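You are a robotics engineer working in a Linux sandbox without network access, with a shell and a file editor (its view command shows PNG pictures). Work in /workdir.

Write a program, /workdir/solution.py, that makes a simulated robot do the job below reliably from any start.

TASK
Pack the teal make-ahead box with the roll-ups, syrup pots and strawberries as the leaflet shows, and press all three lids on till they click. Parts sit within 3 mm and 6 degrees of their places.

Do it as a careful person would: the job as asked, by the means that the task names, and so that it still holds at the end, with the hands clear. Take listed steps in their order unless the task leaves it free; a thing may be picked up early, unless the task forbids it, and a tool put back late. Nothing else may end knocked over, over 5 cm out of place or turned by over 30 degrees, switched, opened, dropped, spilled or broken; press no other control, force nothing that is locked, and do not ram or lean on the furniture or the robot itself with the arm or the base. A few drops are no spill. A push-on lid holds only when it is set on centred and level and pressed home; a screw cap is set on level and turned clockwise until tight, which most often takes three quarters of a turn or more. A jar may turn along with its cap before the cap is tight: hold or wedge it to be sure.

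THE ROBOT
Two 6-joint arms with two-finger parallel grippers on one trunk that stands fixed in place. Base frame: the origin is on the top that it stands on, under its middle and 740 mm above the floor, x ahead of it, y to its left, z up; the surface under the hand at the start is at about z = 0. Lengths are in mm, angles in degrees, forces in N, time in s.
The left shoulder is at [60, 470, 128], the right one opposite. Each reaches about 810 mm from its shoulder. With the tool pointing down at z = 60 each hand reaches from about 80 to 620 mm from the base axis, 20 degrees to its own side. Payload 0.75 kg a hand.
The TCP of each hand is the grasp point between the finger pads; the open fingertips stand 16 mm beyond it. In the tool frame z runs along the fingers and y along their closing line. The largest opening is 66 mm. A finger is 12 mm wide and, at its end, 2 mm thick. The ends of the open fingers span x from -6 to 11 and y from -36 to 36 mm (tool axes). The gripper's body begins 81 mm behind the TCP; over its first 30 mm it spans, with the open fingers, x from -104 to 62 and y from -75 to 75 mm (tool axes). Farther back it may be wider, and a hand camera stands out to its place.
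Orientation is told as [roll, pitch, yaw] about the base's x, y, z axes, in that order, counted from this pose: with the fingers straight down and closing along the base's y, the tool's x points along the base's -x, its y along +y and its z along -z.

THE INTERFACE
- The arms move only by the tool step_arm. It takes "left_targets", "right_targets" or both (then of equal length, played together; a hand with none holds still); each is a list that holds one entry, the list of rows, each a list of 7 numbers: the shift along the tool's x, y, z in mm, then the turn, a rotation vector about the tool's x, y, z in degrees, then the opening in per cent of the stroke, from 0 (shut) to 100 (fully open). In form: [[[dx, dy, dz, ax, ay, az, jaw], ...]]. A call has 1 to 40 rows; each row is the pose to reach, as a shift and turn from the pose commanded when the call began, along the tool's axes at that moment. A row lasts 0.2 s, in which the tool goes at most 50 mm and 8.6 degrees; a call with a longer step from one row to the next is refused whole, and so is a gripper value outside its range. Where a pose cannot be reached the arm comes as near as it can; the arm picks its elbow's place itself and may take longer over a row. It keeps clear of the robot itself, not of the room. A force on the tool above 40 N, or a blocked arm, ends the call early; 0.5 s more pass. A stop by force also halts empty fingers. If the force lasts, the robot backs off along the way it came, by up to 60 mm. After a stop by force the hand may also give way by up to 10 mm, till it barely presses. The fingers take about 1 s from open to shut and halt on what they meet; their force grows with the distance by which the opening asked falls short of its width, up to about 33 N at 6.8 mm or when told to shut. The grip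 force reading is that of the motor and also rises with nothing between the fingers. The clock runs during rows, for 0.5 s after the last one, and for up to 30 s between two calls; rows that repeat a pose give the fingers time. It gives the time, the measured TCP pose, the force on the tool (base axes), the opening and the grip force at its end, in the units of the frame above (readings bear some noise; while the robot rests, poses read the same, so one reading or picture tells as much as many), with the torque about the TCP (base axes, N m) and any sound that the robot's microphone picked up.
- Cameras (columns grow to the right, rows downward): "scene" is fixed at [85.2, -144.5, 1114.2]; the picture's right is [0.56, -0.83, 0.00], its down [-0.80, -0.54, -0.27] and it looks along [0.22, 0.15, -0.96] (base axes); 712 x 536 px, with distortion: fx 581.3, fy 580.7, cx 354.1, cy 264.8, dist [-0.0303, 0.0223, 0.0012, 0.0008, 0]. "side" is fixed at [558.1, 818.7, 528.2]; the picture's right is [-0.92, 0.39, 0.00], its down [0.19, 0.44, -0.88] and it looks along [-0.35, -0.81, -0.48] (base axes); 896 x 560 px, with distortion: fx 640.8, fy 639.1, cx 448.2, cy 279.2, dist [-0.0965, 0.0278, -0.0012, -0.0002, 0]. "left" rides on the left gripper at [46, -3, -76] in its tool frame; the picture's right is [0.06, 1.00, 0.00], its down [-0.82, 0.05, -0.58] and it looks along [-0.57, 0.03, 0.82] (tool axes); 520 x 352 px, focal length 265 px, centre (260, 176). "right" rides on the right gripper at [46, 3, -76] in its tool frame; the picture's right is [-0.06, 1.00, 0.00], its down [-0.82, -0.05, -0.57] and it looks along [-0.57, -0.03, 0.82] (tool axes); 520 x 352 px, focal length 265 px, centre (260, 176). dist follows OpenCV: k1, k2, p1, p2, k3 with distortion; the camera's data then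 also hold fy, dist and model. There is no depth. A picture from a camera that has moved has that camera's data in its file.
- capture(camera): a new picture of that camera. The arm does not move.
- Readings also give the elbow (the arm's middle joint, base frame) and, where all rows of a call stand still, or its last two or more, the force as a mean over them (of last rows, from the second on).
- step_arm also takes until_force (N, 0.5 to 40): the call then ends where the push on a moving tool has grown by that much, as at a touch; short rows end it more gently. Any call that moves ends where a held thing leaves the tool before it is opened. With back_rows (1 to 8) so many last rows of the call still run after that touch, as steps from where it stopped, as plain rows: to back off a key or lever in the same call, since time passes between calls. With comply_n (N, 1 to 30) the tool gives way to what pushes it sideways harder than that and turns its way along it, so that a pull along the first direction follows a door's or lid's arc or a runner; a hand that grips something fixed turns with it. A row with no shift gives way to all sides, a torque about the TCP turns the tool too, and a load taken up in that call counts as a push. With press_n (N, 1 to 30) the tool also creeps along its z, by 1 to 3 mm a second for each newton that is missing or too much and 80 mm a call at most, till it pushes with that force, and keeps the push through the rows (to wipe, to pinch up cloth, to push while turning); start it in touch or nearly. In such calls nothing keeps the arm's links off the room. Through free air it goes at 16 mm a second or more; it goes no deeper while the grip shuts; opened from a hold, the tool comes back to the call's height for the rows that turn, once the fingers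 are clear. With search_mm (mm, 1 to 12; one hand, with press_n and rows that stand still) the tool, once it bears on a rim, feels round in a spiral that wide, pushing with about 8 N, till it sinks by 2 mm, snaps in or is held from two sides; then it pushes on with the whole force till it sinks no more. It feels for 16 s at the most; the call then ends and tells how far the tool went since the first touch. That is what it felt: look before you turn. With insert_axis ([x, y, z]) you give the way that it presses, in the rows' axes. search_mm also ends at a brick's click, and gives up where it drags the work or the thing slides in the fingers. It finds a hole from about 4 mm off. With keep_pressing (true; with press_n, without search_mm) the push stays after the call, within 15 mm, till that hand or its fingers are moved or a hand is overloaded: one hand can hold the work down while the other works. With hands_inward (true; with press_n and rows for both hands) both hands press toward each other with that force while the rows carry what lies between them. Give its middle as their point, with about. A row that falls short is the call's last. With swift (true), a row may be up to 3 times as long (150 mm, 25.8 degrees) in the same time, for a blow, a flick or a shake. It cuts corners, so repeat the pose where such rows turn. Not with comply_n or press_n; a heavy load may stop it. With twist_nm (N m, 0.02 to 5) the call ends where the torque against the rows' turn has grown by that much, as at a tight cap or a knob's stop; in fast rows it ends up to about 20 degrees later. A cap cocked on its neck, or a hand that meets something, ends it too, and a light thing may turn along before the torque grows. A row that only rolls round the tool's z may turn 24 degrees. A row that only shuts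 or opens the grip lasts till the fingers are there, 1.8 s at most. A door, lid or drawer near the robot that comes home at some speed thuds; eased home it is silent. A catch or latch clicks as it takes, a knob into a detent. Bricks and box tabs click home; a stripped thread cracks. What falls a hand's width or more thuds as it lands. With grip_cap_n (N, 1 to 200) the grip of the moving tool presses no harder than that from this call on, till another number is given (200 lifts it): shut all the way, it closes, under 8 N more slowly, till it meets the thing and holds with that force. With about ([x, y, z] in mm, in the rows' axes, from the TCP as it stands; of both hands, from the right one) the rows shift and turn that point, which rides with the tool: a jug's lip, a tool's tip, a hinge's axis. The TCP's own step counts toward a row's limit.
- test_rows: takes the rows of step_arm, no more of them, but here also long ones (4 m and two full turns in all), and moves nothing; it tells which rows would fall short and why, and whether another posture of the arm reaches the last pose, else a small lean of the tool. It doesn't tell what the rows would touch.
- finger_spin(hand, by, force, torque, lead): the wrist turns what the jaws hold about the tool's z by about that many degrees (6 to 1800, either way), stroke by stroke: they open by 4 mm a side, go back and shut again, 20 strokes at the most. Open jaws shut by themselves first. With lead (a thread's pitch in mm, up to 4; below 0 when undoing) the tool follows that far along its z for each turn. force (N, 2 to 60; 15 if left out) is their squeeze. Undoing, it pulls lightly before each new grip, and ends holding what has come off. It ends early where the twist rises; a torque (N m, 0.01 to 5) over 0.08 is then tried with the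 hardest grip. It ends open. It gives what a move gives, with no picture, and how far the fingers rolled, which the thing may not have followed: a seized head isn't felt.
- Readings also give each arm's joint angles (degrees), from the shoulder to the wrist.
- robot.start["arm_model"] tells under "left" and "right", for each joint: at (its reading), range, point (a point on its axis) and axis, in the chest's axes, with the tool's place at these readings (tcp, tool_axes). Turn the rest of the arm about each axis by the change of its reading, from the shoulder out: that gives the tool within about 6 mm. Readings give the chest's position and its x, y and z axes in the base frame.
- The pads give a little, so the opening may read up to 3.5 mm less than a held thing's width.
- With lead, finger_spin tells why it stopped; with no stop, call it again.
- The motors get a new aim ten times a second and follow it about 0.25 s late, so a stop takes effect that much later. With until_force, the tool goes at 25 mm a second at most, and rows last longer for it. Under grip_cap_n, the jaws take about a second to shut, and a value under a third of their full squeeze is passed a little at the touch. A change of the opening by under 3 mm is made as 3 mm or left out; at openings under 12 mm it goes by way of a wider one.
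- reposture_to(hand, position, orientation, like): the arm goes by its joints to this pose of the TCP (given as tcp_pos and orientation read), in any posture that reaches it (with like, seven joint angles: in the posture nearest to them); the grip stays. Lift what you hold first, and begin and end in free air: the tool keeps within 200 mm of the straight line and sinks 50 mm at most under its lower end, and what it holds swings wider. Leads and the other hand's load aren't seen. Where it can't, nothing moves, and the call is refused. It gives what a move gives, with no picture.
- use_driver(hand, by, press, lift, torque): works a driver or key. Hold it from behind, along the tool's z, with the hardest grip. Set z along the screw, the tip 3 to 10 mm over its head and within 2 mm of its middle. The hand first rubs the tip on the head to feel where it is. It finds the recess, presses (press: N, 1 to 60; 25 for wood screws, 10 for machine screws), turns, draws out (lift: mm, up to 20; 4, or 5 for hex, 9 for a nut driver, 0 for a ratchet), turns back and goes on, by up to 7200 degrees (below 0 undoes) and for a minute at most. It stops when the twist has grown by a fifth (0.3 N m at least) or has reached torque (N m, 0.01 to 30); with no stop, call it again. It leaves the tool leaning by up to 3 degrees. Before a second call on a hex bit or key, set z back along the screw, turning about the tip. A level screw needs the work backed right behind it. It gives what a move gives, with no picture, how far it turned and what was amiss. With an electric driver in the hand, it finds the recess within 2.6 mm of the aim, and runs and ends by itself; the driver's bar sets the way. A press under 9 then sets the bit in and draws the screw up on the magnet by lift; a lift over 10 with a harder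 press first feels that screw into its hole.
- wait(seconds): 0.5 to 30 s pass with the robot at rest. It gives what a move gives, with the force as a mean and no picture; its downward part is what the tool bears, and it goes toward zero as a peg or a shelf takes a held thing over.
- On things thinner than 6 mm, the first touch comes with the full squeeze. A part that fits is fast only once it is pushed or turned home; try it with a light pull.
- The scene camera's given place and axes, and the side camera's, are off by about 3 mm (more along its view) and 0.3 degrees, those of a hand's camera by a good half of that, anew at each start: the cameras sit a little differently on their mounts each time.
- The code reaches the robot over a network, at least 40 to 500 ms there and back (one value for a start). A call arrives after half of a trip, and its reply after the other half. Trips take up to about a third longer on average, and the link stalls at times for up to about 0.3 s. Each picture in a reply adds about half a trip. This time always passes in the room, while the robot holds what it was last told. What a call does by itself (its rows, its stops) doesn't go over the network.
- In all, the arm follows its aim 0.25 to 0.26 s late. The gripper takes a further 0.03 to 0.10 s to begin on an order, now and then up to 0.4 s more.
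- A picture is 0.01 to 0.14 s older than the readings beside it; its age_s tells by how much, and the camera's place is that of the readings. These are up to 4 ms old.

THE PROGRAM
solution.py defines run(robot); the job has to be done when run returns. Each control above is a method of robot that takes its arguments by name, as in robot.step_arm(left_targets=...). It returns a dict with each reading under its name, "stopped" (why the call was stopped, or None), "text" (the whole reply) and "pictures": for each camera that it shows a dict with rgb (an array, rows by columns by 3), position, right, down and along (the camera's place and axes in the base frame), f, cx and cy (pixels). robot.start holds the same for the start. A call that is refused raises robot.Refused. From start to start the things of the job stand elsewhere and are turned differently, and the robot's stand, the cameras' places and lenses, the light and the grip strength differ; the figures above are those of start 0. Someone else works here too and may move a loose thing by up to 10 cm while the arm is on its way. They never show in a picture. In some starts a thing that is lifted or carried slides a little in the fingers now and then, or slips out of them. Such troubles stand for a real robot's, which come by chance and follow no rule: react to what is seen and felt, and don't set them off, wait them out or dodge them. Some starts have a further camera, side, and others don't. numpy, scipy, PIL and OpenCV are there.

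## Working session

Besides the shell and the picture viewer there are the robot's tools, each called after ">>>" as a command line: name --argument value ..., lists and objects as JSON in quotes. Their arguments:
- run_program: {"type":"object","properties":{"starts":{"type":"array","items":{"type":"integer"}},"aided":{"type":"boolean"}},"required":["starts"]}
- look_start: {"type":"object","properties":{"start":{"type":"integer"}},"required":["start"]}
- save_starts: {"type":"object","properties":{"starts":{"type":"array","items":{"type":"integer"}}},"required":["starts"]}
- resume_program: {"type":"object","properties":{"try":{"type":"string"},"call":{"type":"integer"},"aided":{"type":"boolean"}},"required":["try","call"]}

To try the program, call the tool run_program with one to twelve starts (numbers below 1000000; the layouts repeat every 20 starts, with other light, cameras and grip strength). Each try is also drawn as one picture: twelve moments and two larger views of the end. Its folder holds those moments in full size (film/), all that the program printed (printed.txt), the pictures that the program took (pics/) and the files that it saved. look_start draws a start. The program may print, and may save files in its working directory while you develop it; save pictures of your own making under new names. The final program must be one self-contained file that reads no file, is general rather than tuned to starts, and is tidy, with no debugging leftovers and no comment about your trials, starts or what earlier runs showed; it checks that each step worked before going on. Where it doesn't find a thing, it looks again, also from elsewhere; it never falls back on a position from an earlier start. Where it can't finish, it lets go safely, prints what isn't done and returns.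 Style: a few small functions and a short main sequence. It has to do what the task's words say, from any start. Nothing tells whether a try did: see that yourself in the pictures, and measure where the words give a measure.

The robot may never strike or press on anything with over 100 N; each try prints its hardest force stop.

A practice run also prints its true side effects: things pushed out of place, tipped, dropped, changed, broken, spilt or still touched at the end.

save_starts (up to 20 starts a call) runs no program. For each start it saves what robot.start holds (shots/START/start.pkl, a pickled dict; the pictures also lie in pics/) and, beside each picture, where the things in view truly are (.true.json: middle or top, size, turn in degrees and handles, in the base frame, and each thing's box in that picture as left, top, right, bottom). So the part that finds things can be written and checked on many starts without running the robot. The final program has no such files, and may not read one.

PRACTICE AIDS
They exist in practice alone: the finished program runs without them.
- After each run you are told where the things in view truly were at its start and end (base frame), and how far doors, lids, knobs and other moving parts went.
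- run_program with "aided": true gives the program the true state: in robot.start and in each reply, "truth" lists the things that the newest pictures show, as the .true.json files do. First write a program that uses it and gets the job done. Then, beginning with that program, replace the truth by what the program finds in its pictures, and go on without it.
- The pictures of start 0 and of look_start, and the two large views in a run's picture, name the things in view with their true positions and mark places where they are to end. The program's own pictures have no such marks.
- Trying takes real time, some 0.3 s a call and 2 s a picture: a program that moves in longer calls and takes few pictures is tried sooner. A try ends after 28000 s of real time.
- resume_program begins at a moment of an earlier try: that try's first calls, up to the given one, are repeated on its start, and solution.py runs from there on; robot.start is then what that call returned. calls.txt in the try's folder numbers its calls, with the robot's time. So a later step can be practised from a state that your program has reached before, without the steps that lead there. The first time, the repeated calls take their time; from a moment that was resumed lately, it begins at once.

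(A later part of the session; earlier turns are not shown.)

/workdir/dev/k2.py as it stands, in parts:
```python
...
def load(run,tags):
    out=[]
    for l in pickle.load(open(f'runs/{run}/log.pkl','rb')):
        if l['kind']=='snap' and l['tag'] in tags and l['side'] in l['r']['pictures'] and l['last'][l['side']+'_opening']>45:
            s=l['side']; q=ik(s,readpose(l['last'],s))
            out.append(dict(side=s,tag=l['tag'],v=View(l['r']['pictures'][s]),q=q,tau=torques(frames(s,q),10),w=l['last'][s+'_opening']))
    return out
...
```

```bash
cd /workdir; cat dev/x2.py dev/dbg.py dev/lv.py dev/c1.py
```

```text
def hand(x, y, z, yaw=0, pitch=0):
    return level(x, y, z, yaw) @ pose(turn=(0, pitch, 0)) @ DOWN


def viewpoint(side, target, yaw, slant, distance, above=12):
    """The tool pose whose camera looks at target along the heading yaw, slant degrees off the plumb line."""
    camera = level(*target, yaw) @ pose(turn=(0, -slant, 0)) @ pose((0, 0, distance))
    return camera @ pose(turn=(0, 35 - above, 0)) @ DOWN @ pose(-MOUNTS[side][:3, 3])


def travel(arm, goal, height=100, **options):
    z = max(height, min(arm.pose[2, 3], goal[2, 3]))
    goals = [raised(T, z - T[2, 3]) for T in (arm.pose, goal) if T[2, 3] < z - 3]
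    return arm.move(*goals, goal, **options)


def truth_line(kind, box=None):
    out = []
    B = [true_pose(t) for t in DBG['truth'] if t['name'] == 'make-ahead box']
    for t in DBG['truth']:
        if NAMES.get(t['name']) is kind:
            out.append(show(inv(B[0]) @ true_pose(t) if B else true_pose(t)) + ' t%s' % t['tilt'])
    print('   TRUE in box', kind.name, *out)


class Job:
    def __init__(self, robot):
        self.room = room = Room(robot); self.robot = robot
        self.L, self.R = L, R = room.arms['left'], room.arms['right']
        L.move(hand(250, 330, 220, -30), jaw=66); R.move(hand(250, -300, 220, 30), jaw=66)
        for side in room.arms: room.calibrate_mount(side)
        from_truth(room); room.look('scene')
        self.box = [t for t in room.things if t.kind is BOX][0]
        self.done = []

    def other(self, arm): return self.L if arm is self.R else self.R

    def calibrate(self):
        room, box = self.room, self.box
        for arm, s in ((self.L, -1), (self.R, 1)):
            c = box.place()[:3, 3] + (0, 0, 30); base = np.degrees(np.arctan2(c[1] - SHOULDERS[arm.side][1], c[0] - 60))
            for dy, slant, dist in ((0, 35, 320), (-40, 42, 290), (40, 42, 290)):
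                T = viewpoint(arm.side, c, base + dy, slant, dist)
                if arm.strain(T) < 1: arm.move(T); room.look(arm.side)
            arm.move(hand(280, c[1] - 320 * s, 200, 0)); room.look(arm.side)

    def watch(self, arm):
        c = self.box.place()[:3, 3] + (0, 0, 55)
        travel(arm, viewpoint(arm.side, c, -110 if arm is self.L else 110, 58, 350), jaw=66)

    def take(self, arm, thing, G, margin=16):
        room, kind = self.room, thing.kind
        travel(arm, raised(thing.place() @ G, 95) @ pose((35, 0, 0)), jaw=66); room.look(arm.side, thing)
        top = kind.height - (G @ pose((0, 0, 16)))[2, 3]
        arm.move(raised(thing.place() @ G, max(top + 22, 45))); room.look(arm.side, thing)
        arm.move(raised(thing.place() @ G, top + 5), jaw=kind.width + margin, pace=8)
        arm.move(thing.place() @ G, pace=6)
        arm.set_jaw(0, grip_cap_n=kind.squeeze)
        off = twist(inv(arm.place()) @ thing.place() @ G) * (1, 0, 1, 0, 1, 0)
        A = adjoint(G @ pose((3, 0, 16 - kind.past)))
        thing.restart(nudged(np.eye(4), off) @ inv(G), A @ variances(.7, .15, .7, .4, 1, .3) @ A.T, arm)
        thing.slack = A @ variances(4, .3, 4, 1, 6, 1) @ A.T
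        print('TOOK', kind.name, 'opening', arm.opening, 'off', off)

    def release(self, arm, thing, margin, rise=60):
        arm.set_jaw(thing.kind.width + margin)
        thing.restart(thing.place(), variances(1.5, 1.5, 1.5, 1, 1, 1.5)); thing.slack = NUDGED
        arm.move(arm.pose @ pose((0, 0, -rise)), pace=8, touch=True)

    def place_box(self):
        room, box = self.room, self.box
        shift = [t for t in room.things if t.kind is SHORT][0].place()[1, 3] + 225
        goal = level(195, 5 + .7 * shift, 0, -90)
        opts = [(max(arm.strain(raised(T @ G, 50)) for T in (box.place(), goal)), arm, G) for arm in (self.L, self.R)
                for G in [pose((0, -183 * k, 0)) @ pose(BOX.hold) @ level(yaw=f) @ pose(-np.array(BOX.hold)) @ BOX.grip(0) for k in (0, 1) for f in (0, 180)]]
        st, arm, G = min(opts, key=lambda o: o[0]); print('strain', st, arm.side)
        self.take(arm, box, G, 20)
        arm.move(raised(arm.pose, 32), raised(goal @ G, 32), pace=8, touch=True)
        arm.move(goal @ G, pace=4, touch=True)
        self.release(arm, box, 18)
        box.restart(goal, variances(4, 4, .3, .15, .15, 2))
        for a in (arm, self.other(arm)):
            self.watch(a); room.look(a.side, box)

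    def wiggle(self, arm, goal, radius, yaw):
        wrist = goal @ pose((0, 0, -199.8))
        a = np.arange(1, 13) * 2 * np.pi / 10; r = np.degrees(radius / 240) * np.r_[.5, np.ones(9), .5, 0]
        goals = [wrist @ pose(turn=(k * np.sin(t), k * np.cos(t), yaw * (k > 0) * np.sin(1.5 * t))) @ pose((0, 0, 199.8)) for t, k in zip(a, r)]
        arm.move(*goals, touch=True)

    def put(self, arm, kind, target, lean=0, meet=8, margin=7, clear=62, drop=0):
        """meet: height over the seat where it can first touch"""
        room, box = self.room, self.box; other = self.other(arm)
        thing = min((t for t in room.things if t.kind is kind and t not in self.done), key=lambda t: norm(t.place()[:3, 3] - box.place()[:3, 3]))
        opts = []
        for f in (0, 180):
            G = kind.grip(f, lean)
            for t in kind.turns:
                P, Q = thing.place() @ level(yaw=t) @ G, box.place() @ target @ G
                pts = carried(P, np.vstack([np.linspace(a[:4], a[4:8], 6).reshape(-1, 3) for a in both_fingers(FINGER, min(66, kind.width + 16))]))
                gap = min(o.kind.shape.gap(carried(inv(o.place()), pts)) for o in room.things if o is not thing)
                opts.append((max(arm.strain(raised(P, 50)), arm.strain(raised(Q, 60))) + .003 * (abs(arm.readings_for(P)[0][5]) + abs(arm.readings_for(Q)[0][5])) + max(0, 8 - gap) * .2, G, t, gap))
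        c, G, t, gap = min(opts, key=lambda o: o[0]); print('=====', kind.name, 'cost', round(c, 2), 'turn', t, 'gap', round(gap, 1))
        G = level(yaw=t) @ G; target = target @ level(yaw=-t)
        self.take(arm, thing, G)
        up = clear + 8 - thing.place()[2, 3]
        arm.move(raised(arm.pose, 25), pace=6, touch=True); room.look(arm.side, thing)
        goal = lambda: box.place() @ target @ inv(thing.pose)
        arm.move(raised(arm.pose, up - 25), raised(goal(), clear + 12 - target[2, 3]), pace=20)
        room.look(other.side, thing, box); room.look(arm.side, thing, box)
        print('   in hand', twist(thing.pose @ G))
        hs = [h for h in (clear - target[2, 3], meet + 14, meet + 8, meet + 3) if h <= clear - target[2, 3]]
        for h in hs:
            arm.move(raised(goal(), h), pace=5)
        room.look(other.side, thing, box); room.look(arm.side, thing, box); truth_line(kind)
        print('   est in box', show(inv(box.place()) @ thing.place()))
        if kind in (LONG, SHORT):
            for k, r in enumerate((0, 1, 1.5, 2.2, 3, 3)):
                T = raised(goal(), meet - 10)
                if r: self.wiggle(arm, T, r, r * .5)
                else: arm.move(T, pace=3, touch=True)
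                if arm.miss(T)[2] < 4.5: break
            print('   WIGGLES', k)
        arm.move(raised(goal(), drop - 2), pace=4, touch=True)
        room.look(other.side, thing, box); room.look(arm.side, thing, box); truth_line(kind)
        self.release(arm, thing, margin)
        arm.move(raised(box.place() @ target @ G, 85) @ pose((25, 0, 0)), jaw=66); room.look(arm.side, thing, box)
        print('PLACED', kind.name, twist(inv(box.place() @ target) @ thing.place())); truth_line(kind)
        self.done.append(thing)
        return thing, G

    def press(self, arm, thing, G, force):
        top = level(*carried(thing.place(), (0, 0, thing.kind.height)), heading(thing.place() @ G) + 180) @ DOWN @ pose((-3, 0, -16))
        arm.move(raised(top, 25), jaw=10); arm.move(raised(top, 8), pace=5); arm.move(raised(top, 3), pace=5); arm.move(raised(top, -3), pace=3, touch=True)
        before = arm.read_pose
        arm.send([arm.aim] * 25, press_n=force); print(arm.reply['text'])
        self.room.look(self.other(arm).side, thing)
        arm.send([arm.aim @ pose((0, 0, -20))] * 2); arm.send([arm.aim @ pose((0, 0, -60))] * 2)
        arm.way[1:3] = -1; arm.learn_lag(300)
        arm.move(raised(top, 85) @ pose((25, 0, 0)), jaw=66); self.room.look(arm.side, thing, self.box); truth_line(thing.kind)


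def job(robot):
    J = Job(robot); L, R = J.L, J.R
    J.calibrate(); J.place_box()
    J.put(R, LONG, level(9, 0, 3, 90), meet=39.5, margin=12)
    J.put(R, SHORT, level(61.5, 0, 3), meet=39.5, margin=12)
    J.watch(R)
    J.put(L, RACK, level(-53.7, 0, 3), meet=5, margin=12)
    for y, lean in ((64.15, 14), (26.1, -9), (-64.15, -14), (-26.1, 9)):
        J.put(L, ROLL, level(-53.7, y, 6), lean, meet=10)
    for y in (47, -47): J.put(L, POT, level(83.5, y, 3), meet=8)
    J.watch(L)
    for y in (47, -47):
        t, G = J.put(R, CAP, level(83.5, y, 28), meet=8)
        J.press(R, t, G, 20)
    J.watch(R)
    for y in (47, -47): J.put(L, BERRY, level(36.8, y, 3, 90), meet=10, drop=5)
    J.watch(L)
    t, G = J.put(R, LID, level(0, 0, 47), meet=9, clear=70, margin=12)
    J.press(R, t, G, 25)
    J.watch(R)


def run(robot):
    try: job(robot)
    finally: dump()


# ================================================================ development only
import os, pickle, time
np.set_printoptions(precision=2, suppress=True, linewidth=200)
NAMES = {'make-ahead box': BOX, 'long divider': LONG, 'short divider': SHORT, 'roll-up rack': RACK, 'french toast roll-up': ROLL,
         'syrup pot': POT, 'syrup pot lid': CAP, 'garnish strawberry': BERRY, 'make-ahead box lid': LID}
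DBG = dict(n=0, log=[], fits=[], truth=None, room=None)
def truth_of(r):
    t = r.get('truth')
    return None if t is None else (t['things'] if isinstance(t, dict) else t)
def true_pose(t):
    k = NAMES[t['name']]
    return level(t['centre'][0], t['centre'][1], t['centre'][2] - k.height / 2, t['yaw'])
def show(T): return '(%.1f %.1f %.1f | %.1f tilt %.1f)' % (*T[:3, 3], heading(T), np.degrees(np.arccos(min(1, abs(T[2, 2])))))
_send = Arm.send
def send(self, aims, **o):
    ok = _send(self, aims, **o); r = self.reply; s = self.side
    extra = [l for l in r['text'].split('\n') if l and not l.startswith(('left_', 'right_', 'chest', 'clock', 'left joints', 'right joints'))]
    print(f"\n  t={r['clock']:.0f} {s[0]} {show(self.pose)} o{self.opening} F{r[s + '_contact_force']} g{r[s + '_grasp_force']}", o or '', r['stopped'] or '', extra or '', end='')
    DBG['log'].append(dict(kind='move', side=s, r={k: v for k, v in r.items() if k != 'pictures'}, aim=self.aim, way=self.way.copy(), pose=self.pose))
    return ok
Arm.send = send
_move = Arm.move
def move(self, *goals, **o):
    ok = _move(self, *goals, **o); print(' miss', self.miss(goals[-1]).round(1), end=''); DBG['log'][-1]['goal'] = goals[-1]; DBG['log'][-1]['opt'] = o; return ok
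Arm.move = move
def capture(self, name):
    r = self.robot.capture(camera=name); DBG['truth'] = truth_of(r); DBG['pic'] = r['pictures'][name]; DBG['room'] = self
    return _capture_from(self, r, name)
class _Fake:
    def __init__(s, r): s.r = r
    def capture(s, camera): return s.r
_capture = Room.capture
def _capture_from(self, r, name):
    real, self.robot = self.robot, _Fake(r)
    try: return _capture(self, name)
    finally: self.robot = real
Room.capture = capture
_observe = Room.observe
def observe(self, camera, view, thing, covers, slack=None):
    before = thing.place(); ok = _observe(self, camera, view, thing, covers, slack)
    if ok is not None: DBG['fits'].append((thing, ok, twist(inv(before) @ thing.place())))
    return ok
Room.observe = observe
_look = Room.look
def look(self, name, *a, **k):
    DBG['fits'] = []; t0 = time.process_time(); out = _look(self, name, *a, **k); DBG['n'] += 1
    cam = self.cameras[name]; txt = []
    for thing, ok, d in DBG['fits']:
        s = f"{thing.kind.name}{'' if ok else ' NO'}"
        if abs(d).max() > 1.2: s += ' d' + str(d.round(1))
        c = [true_pose(t) for t in DBG['truth'] or [] if NAMES.get(t['name']) is thing.kind]
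        if c:
            P = thing.place(); T = min(c, key=lambda T: norm(T[:3, 3] - P[:3, 3])); e = P[:3, 3] - T[:3, 3]
            y = 0 if thing.kind.turns is ROUND else wrap(heading(P) - heading(T), 360 / len(thing.kind.turns))
            if abs(e).max() > 2.5 or abs(y) > 2: s += ' ERR(%.1f %.1f %.1f|%.1f)' % (*e, y)
        if s != thing.kind.name: txt.append(s)
    print(f"\nLOOK {DBG['n']} {name} {time.process_time() - t0:.1f}s:", '; '.join(txt))
    ok, jpg = cv2.imencode('.png', DBG['pic']['rgb'][:, :, ::-1])
    DBG['log'].append(dict(kind='look', n=DBG['n'], name=name, png=jpg, pic={k: v for k, v in DBG['pic'].items() if k != 'rgb'}, cam=cam.place(), truth=DBG['truth'],
                           things=[(t.kind.name, t.place(), t.parent.side if t.parent else None, {a: b for a, b, _ in DBG['fits']}.get(t)) for t in self.things],
                           arms={s: (a.place(), a.opening, a.angles, a.errors, self.cameras[s].pose) for s, a in self.arms.items()}))
    return out
Room.look = look
def dump(): pickle.dump(DBG['log'], open('log.pkl', 'wb'))
def from_truth(room):
    rng = np.random.default_rng(0); tr = truth_of(room.robot.capture(camera='scene'))
    for t in tr:
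        if t['name'] in NAMES:
            k = NAMES[t['name']]; T = true_pose(t); T[2, 3] = 9.2 if k is ROLL else 0 if T[2, 3] < 2 else 4.3
            room.things.append(Thing(room.belief, k, T @ level(*rng.normal(0, 2, 2), 0, rng.normal(0, 1)), variances(4, 4, .4, .2, .2, .1 if k.turns is ROUND else 3)))
"""lv.py RUN n,n,n cols scale [raw] [crop=x,y,w,h]  : overlays of logged looks (turned upright)"""
import sys, pickle, glob
import numpy as np, cv2
np.set_printoptions(precision=2, suppress=True, linewidth=220)
for f in sorted(glob.glob('/workdir/dev/src/*.py')): exec(compile(open(f).read(), f, 'exec'))
KIND = {k.name: k for k in list(globals().values()) if isinstance(k, Kind)}
def loadlog(run): return pickle.load(open(glob.glob(f'/workdir/runs/{run}*/log.pkl')[0], 'rb'))
def looks(run): return {l['n']: l for l in loadlog(run) if l['kind'] == 'look'}
def picture(l): return {**l['pic'], 'rgb': cv2.imdecode(l['png'], 1)[:, :, ::-1].copy()}
def tile(ims, cols, out='/workdir/w/s.png'):
    ims = list(ims); h = max(i.shape[0] for i in ims); w = max(i.shape[1] for i in ims)
    ims = [np.pad(i, ((0, h - i.shape[0]), (0, w - i.shape[1]), (0, 0))) for i in ims]
    while len(ims) % cols: ims.append(np.zeros_like(ims[0]))
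    cv2.imwrite(out, np.vstack([np.hstack(ims[i:i + cols]) for i in range(0, len(ims), cols)]))
def coversof(l):
    back = inv(l['cam']); c = [(KIND[n].shape, back @ T, .7) for n, T, *_ in l['things']]
    return c + [(Shape(both_fingers(FINGER, a[1]) + HAND, 3), back @ a[0], 1.) for a in l['arms'].values()]
def overlay(l, scale=1.5, raw=False, gamma=.8, crop=None):
    v = View(picture(l)); src = picture(l)['rgb'] if l['name'] != 'scene' else v.image
    im = cv2.resize((255 * np.clip(src / 255, 0, 1) ** gamma).astype(np.uint8)[:, :, ::-1], None, fx=scale, fy=scale, interpolation=cv2.INTER_CUBIC)
    if not raw:
        cov = coversof(l); oks = [t[3] for t in l['things']] + ['f', 'f']
        for k, (sh, T, _) in enumerate(cov):
            o = Outline(v, sh, T, cov[:k] + cov[k + 1:]); col = {True: (0, 255, 0), False: (0, 0, 255), None: (255, 128, 0), 'f': (255, 0, 255)}[oks[k] if oks[k] in (None, 'f') else bool(oks[k])]
            for p in o.pixels: cv2.circle(im, tuple(np.round(((p + .5) * scale - .5) * 4).astype(int)), 3, col, -1, shift=2)
    if l['name'] != 'scene': im = im[::-1, ::-1].copy()
    if crop: x, y, w, h = (int(c * scale) for c in crop); im = im[y:y + h, x:x + w].copy()
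    cv2.putText(im, f"{l['n']} {l['name']}", (5, 20), 0, .7, (0, 255, 255), 2)
    return im
if __name__ == '__main__':
    L = looks(sys.argv[1]); ns = [n for part in sys.argv[2].split(',') for n in range(int(part.split('-')[0]), int(part.split('-')[-1]) + 1)]
    crop = [list(map(int, a[5:].split(','))) for a in sys.argv if a.startswith('crop=')]; g = [float(a[2:]) for a in sys.argv if a.startswith('g=')]
    tile([overlay(L[n], float(sys.argv[4]), 'raw' in sys.argv, g[0] if g else .8, crop[0] if crop else None) for n in ns if n in L], int(sys.argv[3]))
import sys; sys.path.insert(0,'dev')
from lv import *
import json
NAMES = {'make-ahead box': BOX, 'long divider': LONG, 'short divider': SHORT, 'roll-up rack': RACK, 'french toast roll-up': ROLL,
         'syrup pot': POT, 'syrup pot lid': CAP, 'garnish strawberry': BERRY, 'make-ahead box lid': LID}
def shot(s):
    st=pickle.load(open(f'shots/{s}/start.pkl','rb')); t=json.load(open(glob.glob(f'shots/{s}/**/*scene.true.json',recursive=True)[0])); return st,(t['things'] if isinstance(t,dict) else t)
def campose(p): return pose(p['position'],Rotation.from_matrix(np.c_[p['right'],p['down'],p['along']]).as_rotvec(degrees=True))
def rectify(v,C,z,cell=2):
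    X,Y=np.meshgrid(np.arange(560,0,-cell),np.arange(640,-560,-cell),indexing='ij')
    return v.colours(v.pixels(carried(inv(C),np.stack([X,Y,0*X+z],-1))))
if __name__=='__main__':
    ims=[]
    for s in map(int,sys.argv[1].split(',')):
        st,t=shot(s); p=st['pictures']['scene']; v=View(p); im=rectify(v,campose(p),15)
        w=im.reshape(-1,3); w=w[(w[:,0]>w[:,2]*1.1)&(w.mean(1)>80)]; print(s,np.median(w,0))
        ims.append(im[:,:,::-1].clip(0,255).astype(np.uint8))
    tile(ims,3)
```

View /workdir/start0/pics/000_scene.png

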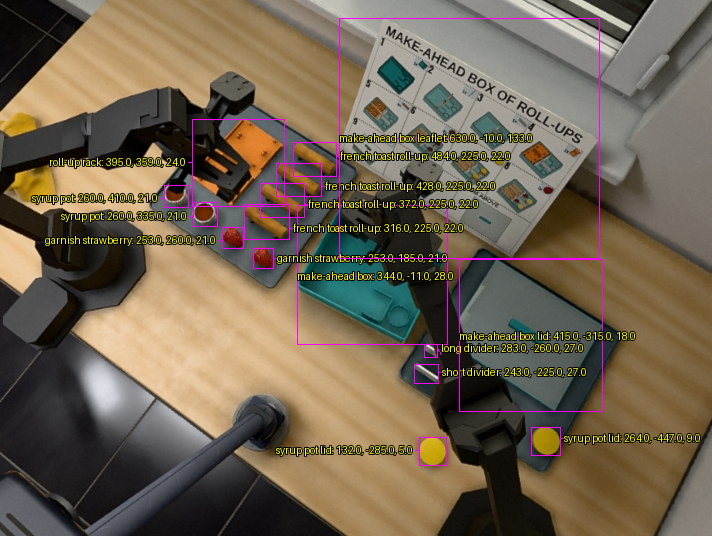

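```bash
cd /workdir; ls runs runs/010*; ls shots/0 shots/0/*; python3 -c "
import json,glob
t=json.load(open(glob.glob('shots/0/**/*scene.true.json',recursive=True)[0]))
t=t['things'] if isinstance(t,dict) else t
for x in t: print(x)
"; cat dev/fit.py; sed -n 1,60p runs/010*/printed.txt | cut -c1-250
```

```text
runs:
002_start7
003_start7
004_start7
005_start12
006_start12
007_start13
008_start13
009_start13
010_start13

runs/010_start13:
calls.txt
film
film.png
log.pkl
pics
printed.txt
solution.py
shots/0/start.pkl

shots/0:
pics
start.pkl

shots/0/pics:
000_left.json
000_left.png
000_left.true.json
000_right.json
000_right.png
000_right.true.json
000_scene.json
000_scene.png
000_scene.true.json
000_side.json
000_side.png
000_side.true.json
{'name': 'make-ahead box', 'centre': [344.0, -11.0, 28.0], 'size': [230.0, 186.0, 56.0], 'yaw': -83.0, 'tilt': 0, 'foot_top_z': [0.0, 56.0], 'box': [297, 205, 447, 344]}
{'name': 'long divider', 'centre': [283.0, -260.0, 27.0], 'size': [177.0, 12.0, 46.0], 'yaw': -90.0, 'tilt': 0, 'foot_top_z': [4.0, 50.0], 'box': [424, 344, 437, 357]}
{'name': 'short divider', 'centre': [243.0, -225.0, 27.0], 'size': [100.0, 4.0, 46.0], 'yaw': -90.0, 'tilt': 0, 'foot_top_z': [4.0, 50.0], 'box': [414, 364, 438, 383]}
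{'name': 'roll-up rack', 'centre': [395.0, 359.0, 24.0], 'size': [108.0, 172.0, 40.0], 'yaw': 87.0, 'tilt': 0, 'foot_top_z': [4.0, 45.0], 'box': [192, 119, 284, 206]}
{'name': 'french toast roll-up', 'centre': [484.0, 225.0, 22.0], 'size': [95.0, 25.0, 26.0], 'yaw': -90.0, 'tilt': 6, 'foot_top_z': [8.0, 36.0], 'box': [293, 142, 336, 176]}
{'name': 'french toast roll-up', 'centre': [428.0, 225.0, 22.0], 'size': [95.0, 25.0, 26.0], 'yaw': -90.0, 'tilt': 6, 'foot_top_z': [8.0, 36.0], 'box': [276, 163, 321, 196]}
{'name': 'french toast roll-up', 'centre': [372.0, 225.0, 22.0], 'size': [95.0, 25.0, 26.0], 'yaw': -90.0, 'tilt': 6, 'foot_top_z': [8.0, 36.0], 'box': [260, 183, 304, 217]}
{'name': 'french toast roll-up', 'centre': [316.0, 225.0, 22.0], 'size': [95.0, 25.0, 26.0], 'yaw': -90.0, 'tilt': 6, 'foot_top_z': [8.0, 36.0], 'box': [244, 204, 289, 239]}
{'name': 'syrup pot', 'centre': [260.0, 410.0, 21.0], 'size': [42.0, 42.0, 33.0], 'yaw': -90.0, 'tilt': 0, 'foot_top_z': [4.0, 37.0], 'box': [164, 185, 188, 207]}
{'name': 'garnish strawberry', 'centre': [253.0, 260.0, 21.0], 'size': [43.0, 33.0, 32.0], 'yaw': -90.0, 'tilt': 0, 'foot_top_z': [5.0, 37.0], 'box': [222, 227, 243, 248]}
{'name': 'syrup pot', 'centre': [260.0, 335.0, 21.0], 'size': [42.0, 42.0, 33.0], 'yaw': -90.0, 'tilt': 0, 'foot_top_z': [5.0, 38.0], 'box': [193, 202, 217, 226]}
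{'name': 'garnish strawberry', 'centre': [253.0, 185.0, 21.0], 'size': [43.0, 33.0, 32.0], 'yaw': -90.0, 'tilt': 0, 'foot_top_z': [5.0, 37.0], 'box': [253, 248, 273, 268]}
{'name': 'syrup pot lid', 'centre': [132.0, -285.0, 5.0], 'size': [48.0, 48.0, 10.0], 'yaw': 85.0, 'tilt': 0, 'foot_top_z': [0.0, 11.0], 'box': [419, 437, 446, 465]}
{'name': 'syrup pot lid', 'centre': [264.0, -447.0, 9.0], 'size': [48.0, 48.0, 10.0], 'yaw': -79.0, 'tilt': 0, 'foot_top_z': [4.0, 15.0], 'box': [531, 427, 560, 455]}
{'name': 'make-ahead box lid', 'centre': [415.0, -315.0, 18.0], 'size': [237.0, 193.0, 27.0], 'yaw': -90.0, 'tilt': 0, 'foot_top_z': [4.0, 31.0], 'box': [459, 259, 602, 411]}
{'name': 'make-ahead box leaflet', 'centre': [630.0, -10.0, 133.0], 'size': [420.0, 193.0, 265.0], 'yaw': -90.0, 'tilt': 0, 'foot_top_z': [0.0, 265.0], 'box': [339, 18, 599, 258]}
"""shape fitting on new-style logs"""
import sys; sys.path.insert(0,'/workdir/dev')
from lv import *
import inspect
from scipy.spatial import cKDTree
def defaults(f): return {k: p.default for k, p in inspect.signature(f).parameters.items()}
def sens(make, par, free, sh, spacing):
    S0 = make(**par); P0 = np.vstack(S0); base = 0; rows = []
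    for s in S0:
        h = ConvexHull(s); nn = h.equations[:, :3]
        for i, tri in enumerate(h.simplices):
            for c, j in enumerate(h.neighbors[i]):
                if j > i and nn[i] @ nn[j] < .9999:
                    a, b = np.delete(tri, c); n = max(1, round(norm(s[a] - s[b]) / spacing)); rows += [(a + base, b + base, (m + .5) / n) for m in range(n)]
        base += len(s)
    rows = np.array(rows); a, b, t = rows[:, 0].astype(int), rows[:, 1].astype(int), rows[:, 2:]
    k = cKDTree(P0[a] * (1 - t) + P0[b] * t).query(sh.points)[1]; a, b, t = a[k], b[k], t[k]
    return [(lambda d: d[a] * (1 - t) + d[b] * t)((np.vstack(make(**{**par, f: par[f] + .01})) - P0) / .01) for f in free]
def fitshape(obs, poses, make, free, tint, par=None, prior=(1,1,1,.2,.2,1), widths=(3,2,1.5,1,1,.8,.8,.8), local=(.3,.3,.3,.08,.08,.08), spacing=2., psig=3.):
    """obs: (view, cam, covers, group); poses[group] world pose"""
    par = {**defaults(make), **(par or {})}; par0 = dict(par); ng = len(free); keys = list(poses); Ts = dict(poses); PL = inv(variances(*local))
    for width in widths:
        sh = Shape(make(**par), spacing); D = sens(make, par, free, sh, spacing); N = ng + 6 * len(keys)
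        A = np.diag(np.r_[np.full(ng, psig ** -2), np.tile(1 / np.square(prior), len(keys))]); b = -A @ np.r_[[par[f] - par0[f] for f in free], np.concatenate([twist(inv(poses[k]) @ Ts[k]) for k in keys])]; st = []
        for v, C, cov, g in obs:
            o = Outline(v, sh, inv(C) @ Ts[g], cov)
            if len(o.index) < 5: continue
            off, s = o.evidence(v, tint, int(max(6, 3 * width))); vote = s * np.exp(-.5 * (off / width) ** 2); tot = vote.sum(1); r = (vote * off).sum(1) / (tot + 1e-9); w = o.weight * tot / (tot + .15)
            st.append((np.sqrt((w * r * r).sum() / (w.sum() + 1e-9)), np.average(np.minimum(tot / .6, 1), weights=o.weight * o.outer + 1e-6))); w = w / (15 * width ** 2); k = ng + 6 * keys.index(g)
            Jg = np.zeros((len(r), N)); Jg[:, k:k + 6] = J = o.slopes
            for m, d in enumerate(D): Jg[:, m] = (J[:, :3] * d[o.index]).sum(1)
            Hi = inv(J.T @ (J * w[:, None]) + PL); Cc = J.T @ (Jg * w[:, None]); A += Jg.T @ (Jg * w[:, None]) - Cc.T @ Hi @ Cc; b += Jg.T @ (w * r) - Cc.T @ Hi @ J.T @ (w * r)
        d = np.linalg.solve(A, b) * 1.3
        for f, dd in zip(free, d): par[f] += dd
        Ts = {g: nudged(Ts[g], d[ng + 6 * k:ng + 6 * k + 6]) for k, g in enumerate(keys)}
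    sd = np.sqrt(np.diag(inv(A)))
    print(make.__name__, ', '.join(f'{f}={par[f]:.2f}({s:.2f})' for f, s in zip(free, sd)), '| rms,share', np.mean(st, 0), [twist(inv(poses[k]) @ Ts[k]) for k in keys[:4]])
    return par, Ts
def drawn(v, C, cov, sh, T, scale=2):
    im = cv2.resize(v.image.clip(0, 255).astype(np.uint8)[:, :, ::-1], None, fx=scale, fy=scale, interpolation=cv2.INTER_CUBIC); o = Outline(v, sh, inv(C) @ T, cov)
    for p, out in zip(o.pixels, o.outer): cv2.circle(im, tuple(np.round(((p + .5) * scale - .5) * 4).astype(int)), 4, (0, 0, 255) if out else (255, 0, 255), -1, shift=2)
    return im[::-1, ::-1].copy()

  t=2 l (250.3 329.7 219.9 | 150.1 tilt 0.4) o66.1 F[1.4, -0.8, 0.0] g0.1    miss [ 0.3 -0.3 -0.1 -0.1 -0.4  0.1]
  t=5 r (250.5 -302.0 221.4 | -149.9 tilt 0.3) o66.1 F[1.6, 1.6, 0.8] g0.0    miss [ 0.5 -2.   1.4  0.3 -0.1  0.1]
LOOK 1 scene 0.5s: box d[-2.  -0.5 -0.1  0.   0.  -0.3]; box lid NO ERR(1.6 -2.7 -0.2|0.3); roll-up d[ 0.6  3.1  0.  -0.  -0.   1.2]; roll-up d[-1.7  2.   0.  -0.  -0.   0.1]; roll-up d[-2.9 -1.   0.   0.  -0.   0.3]; roll-up d[-3.8  1.4  0.  -0.  -0

  t=8 l (222.4 108.5 229.1 | 113.7 tilt 12.0) o66.1 F[-1.3, 1.8, -0.5] g0.0    miss [-0.9  0.   1.4  0.1 -0.3 -0.2]
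LOOK 2 left 0.4s: box lid d[-4.8 -0.5  0.   0.1  0.   0.2]; pot lid d[-0.6  2.5  0.  -0.   0.   0. ]

  t=12 l (308.1 115.8 188.1 | 73.8 tilt 18.9) o66.1 F[-1.6, 2.4, -0.6] g0.2    miss [ 0.3  0.3 -0.9  0.2  0.  -0.2]
LOOK 3 left 0.4s: box lid NO; pot lid ERR(-2.4 -3.0 0.2|0.0)

  t=16 l (159.8 52.2 189.2 | 154.0 tilt 19.1) o66.1 F[0.2, 2.0, -0.8] g0.0    miss [ 0.8 -0.8  0.2  0.3 -0.3  0.2]
LOOK 4 left 0.2s: 

  t=19 l (278.7 315.2 198.7 | 180.0 tilt 0.8) o66.1 F[1.8, -2.5, 0.0] g0.1    miss [-1.3 -0.4 -1.3 -0.7  0.2 -0. ]
LOOK 5 left 0.3s: strawberry d[ 1.4  0.2  0.  -0.   0.  -0.8]; syrup pot d[-1.6 -0.5  0.1  0.   0.   0. ]; syrup pot d[ 2.5  0.   0.2  0.   0.  -0. ]

  t=22 r (222.8 -117.1 228.7 | -114.7 tilt 12.4) o66.1 F[-0.8, -2.0, -1.0] g0.1    miss [ 0.1  0.8  1.5  0.4 -0.3 -0.3]
LOOK 6 right 0.5s: box ERR(-0.3 -2.5 -0.9|0.3); box lid d[ 1.4  0.6 -0.1  0.1 -0.1 -0. ]; syrup pot NO; syrup pot NO

  t=25 r (157.7 -61.4 188.0 | -154.2 tilt 19.1) o66.1 F[-0.3, -2.4, -1.6] g0.0    miss [-1.1  0.6 -0.5 -0.  -0.1  0.2]
LOOK 7 right 0.3s: box ERR(-0.1 -2.6 -0.8|0.3); box lid ERR(2.6 -2.2 0.1|-0.1); rack NO; long divider ERR(0.5 -2.9 0.1|0.2); short divider ERR(0.1 -2.9 0.2|0.0)

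  t=29 r (307.5 -125.6 188.6 | -74.5 tilt 19.1) o66.1 F[-2.1, -2.1, -1.6] g0.1    miss [ 0.4 -0.   0.1  0.   0.1 -0.1]
LOOK 8 right 0.4s: box ERR(-0.9 -3.1 -0.9|0.2); syrup pot NO; syrup pot NO

  t=35 r (278.8 -325.6 199.4 | -179.8 tilt 0.1) o66.1 F[1.8, 1.1, 0.0] g0.1    miss [-1.2 -0.2 -0.6  0.1  0.1  0.2]
LOOK 9 right 0.2s: box ERR(-1.5 -3.1 -0.9|0.2); box lid d[ 0.4 -2.3 -0.1  0.   0.  -0.2] ERR(-1.0 -3.2 -0.0|-0.3); long divider ERR(-1.7 -3.6 0.0|-0.2); pot lid ERR(-2.1 -3.6 0.7|0.0)
strain 0.8380028549245692 right

  t=38 r (229.0 -89.6 141.8 | 163.9 tilt 0.7) o66.1 F[-1.2, -2.3, 0.2] g0.0    miss [ 1.8 -0.7  1.1 -0.2 -0.3 -0.3]
LOOK 10 right 0.2s: box lid ERR(-0.8 -3.1 0.0|-0.2); long divider ERR(-1.3 -3.3 0.0|-0.1); box ERR(-1.3 -3.1 -0.9|0.2)

  t=39 r (262.3 -97.6 91.5 | 164.3 tilt 0.5) o66.1 F[0.2, 0.2, 0.9] g0.0    miss [ 1.1  0.9 -2.3 -0.   0.2  0.1]
LOOK 11 right 0.2s: box lid NO ERR(-1.0 -3.2 0.1|-0.3); short divider ERR(-2.0 -3.1 0.0|-0.0); box ERR(-1.4 -3.2 -0.9|0.2)

  t=41 r (261.0 -98.9 78.4 | 164.2 tilt 0.2) o22.7 F[0.4, 0.5, 0.3] g0.1    miss [-0.  -0.3  1.7  0.2  0.1 -0. ]
  t=43 r (260.9 -97.8 46.7 | 164.4 tilt 0.5) o22.7 F[0.4, 0.1, 1.0] g0.0    miss [-0.1  0.8  0.9 -0.1  0.   0.2]
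  t=44 r (260.4 -98.6 44.8 | 164.4 tilt 0.6) o3.6 F[-0.4, -0.8, 3.0] g29.8 {'grip_cap_n': 200}  TOOK box opening 3.6 off [-0.59  0.   -0.98 -0.   -0.02  0.  ]

  t=50 r (286.7 19.4 76.1 | -90.4 tilt 0.2) o3.6 F[-2.4, -4.0, -3.5] g30.8    miss [ 0.2 -0.4 -1.9 -0.1 -0.1 -0.4]
  t=52 r (287.1 19.3 45.9 | -90.1 tilt 0.3) o3.6 F[1.5, 0.1, -0.2] g30.3    miss [ 0.6 -0.5 -0.1  0.1 -0.2 -0.1]
  t=53 r (286.7 18.3 43.7 | -90.2 tilt 0.4) o20.5 F[-1.2, -4.3, -0.4] g0.1   
  t=56 r (286.4 19.9 107.2 | -90.2 tilt 0.1) o20.5 F[0.0, 0.5, -2.0] g0.1    miss [-0.5  1.2  3.5  0.5 -0.2 -0. ]
  t=59 r (269.9 -199.4 205.0 | -70.0 tilt 35.3) o66.1 F[2.1, 0.9, 0.7] g0.1    miss [-1.2 -0.5 -0.3  0.3  0.1 -0. ]
LOOK 12 right 0.4s: strawberry NO; syrup pot NO; syrup pot NO; box d[-1.4  1.6  0.   0.  -0.1 -0.5]

  t=65 l (272.7 206.1 203.1 | 70.2 tilt 34.6) o66.1 F[-2.5, 0.8, -1.6] g0.1    miss [ 0.   0.4 -2.1  0.5  0.3 -0.1]
LOOK 13 left 0.4s: box lid NO ERR(-1.1 -3.5 -0.0|-0.3); long divider ERR(-1.6 -3.6 0.0|-0.2); pot lid ERR(-3.5 -3.5 0.2|0.0); pot lid ERR(-2.1 -3.7 0.8|0.0); short divider ERR(-1.9 -3.3 0.0|-0.1)
===== long divider cost 0.97 turn 180 gap 13.3

  t=69 r (281.0 -274.9 141.0 | -90.2 tilt 0.0) o66.1 F[0.6, 0.3, 0.5] g0.1    miss [-0.3 -0.3 -1.1  0.   0.1 -0. ]
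LOOK 14 right 0.2s: box lid ERR(-1.7 -3.7 0.0|-0.3); pot lid d[-1.   1.4 -0.  -0.   0.  -0. ] ERR(-2.4 -2.7 0.2|0.0); short divider ERR(-1.9 -3.4 -0.0|-0.0); long divider ERR(-1.8 -3.7 0.1|-0.2)

  t=70 r (280.9 -240.1 92.5 | -90.1 tilt 0.1) o66.1 F[-0.7, 0.4, 0.5] g0.1    miss [-0.3 -0.3  0.5  0.1 -0.1  0.1]
LOOK 15 right 0.2s: box lid NO ERR(-1.7 -3.7 0.0|-0.3); short divider ERR(-1.9 -3.4 -0.1|-0.0); long divider ERR(-2.0 -3.7 0.1|-0.1)

  t=72 r (281.0 -238.6 71.6 | -90.0 tilt 0.3) o20.2 F[0.2, 0.0, 1.2] g0.0    miss [-0.2  1.2  0.5  0.2  0.1  0.2]
  t=74 r (282.1 -240.1 47.4 | -90.2 tilt 0.3) o20.2 F[-0.1, -1.0, 1.5] g0.0    miss [ 1.  -0.3  0.3 -0.2  0.1 -0.1]
  t=75 r (282.1 -240.2 47.2 | -90.2 tilt 0.4) o2.9 F[-0.7, -0.8, 5.4] g29.9 {'grip_cap_n': 200}  TOOK long divider opening 2.9 off [-0.51  0.    0.04 -0.   -0.39 -0.  ]
```

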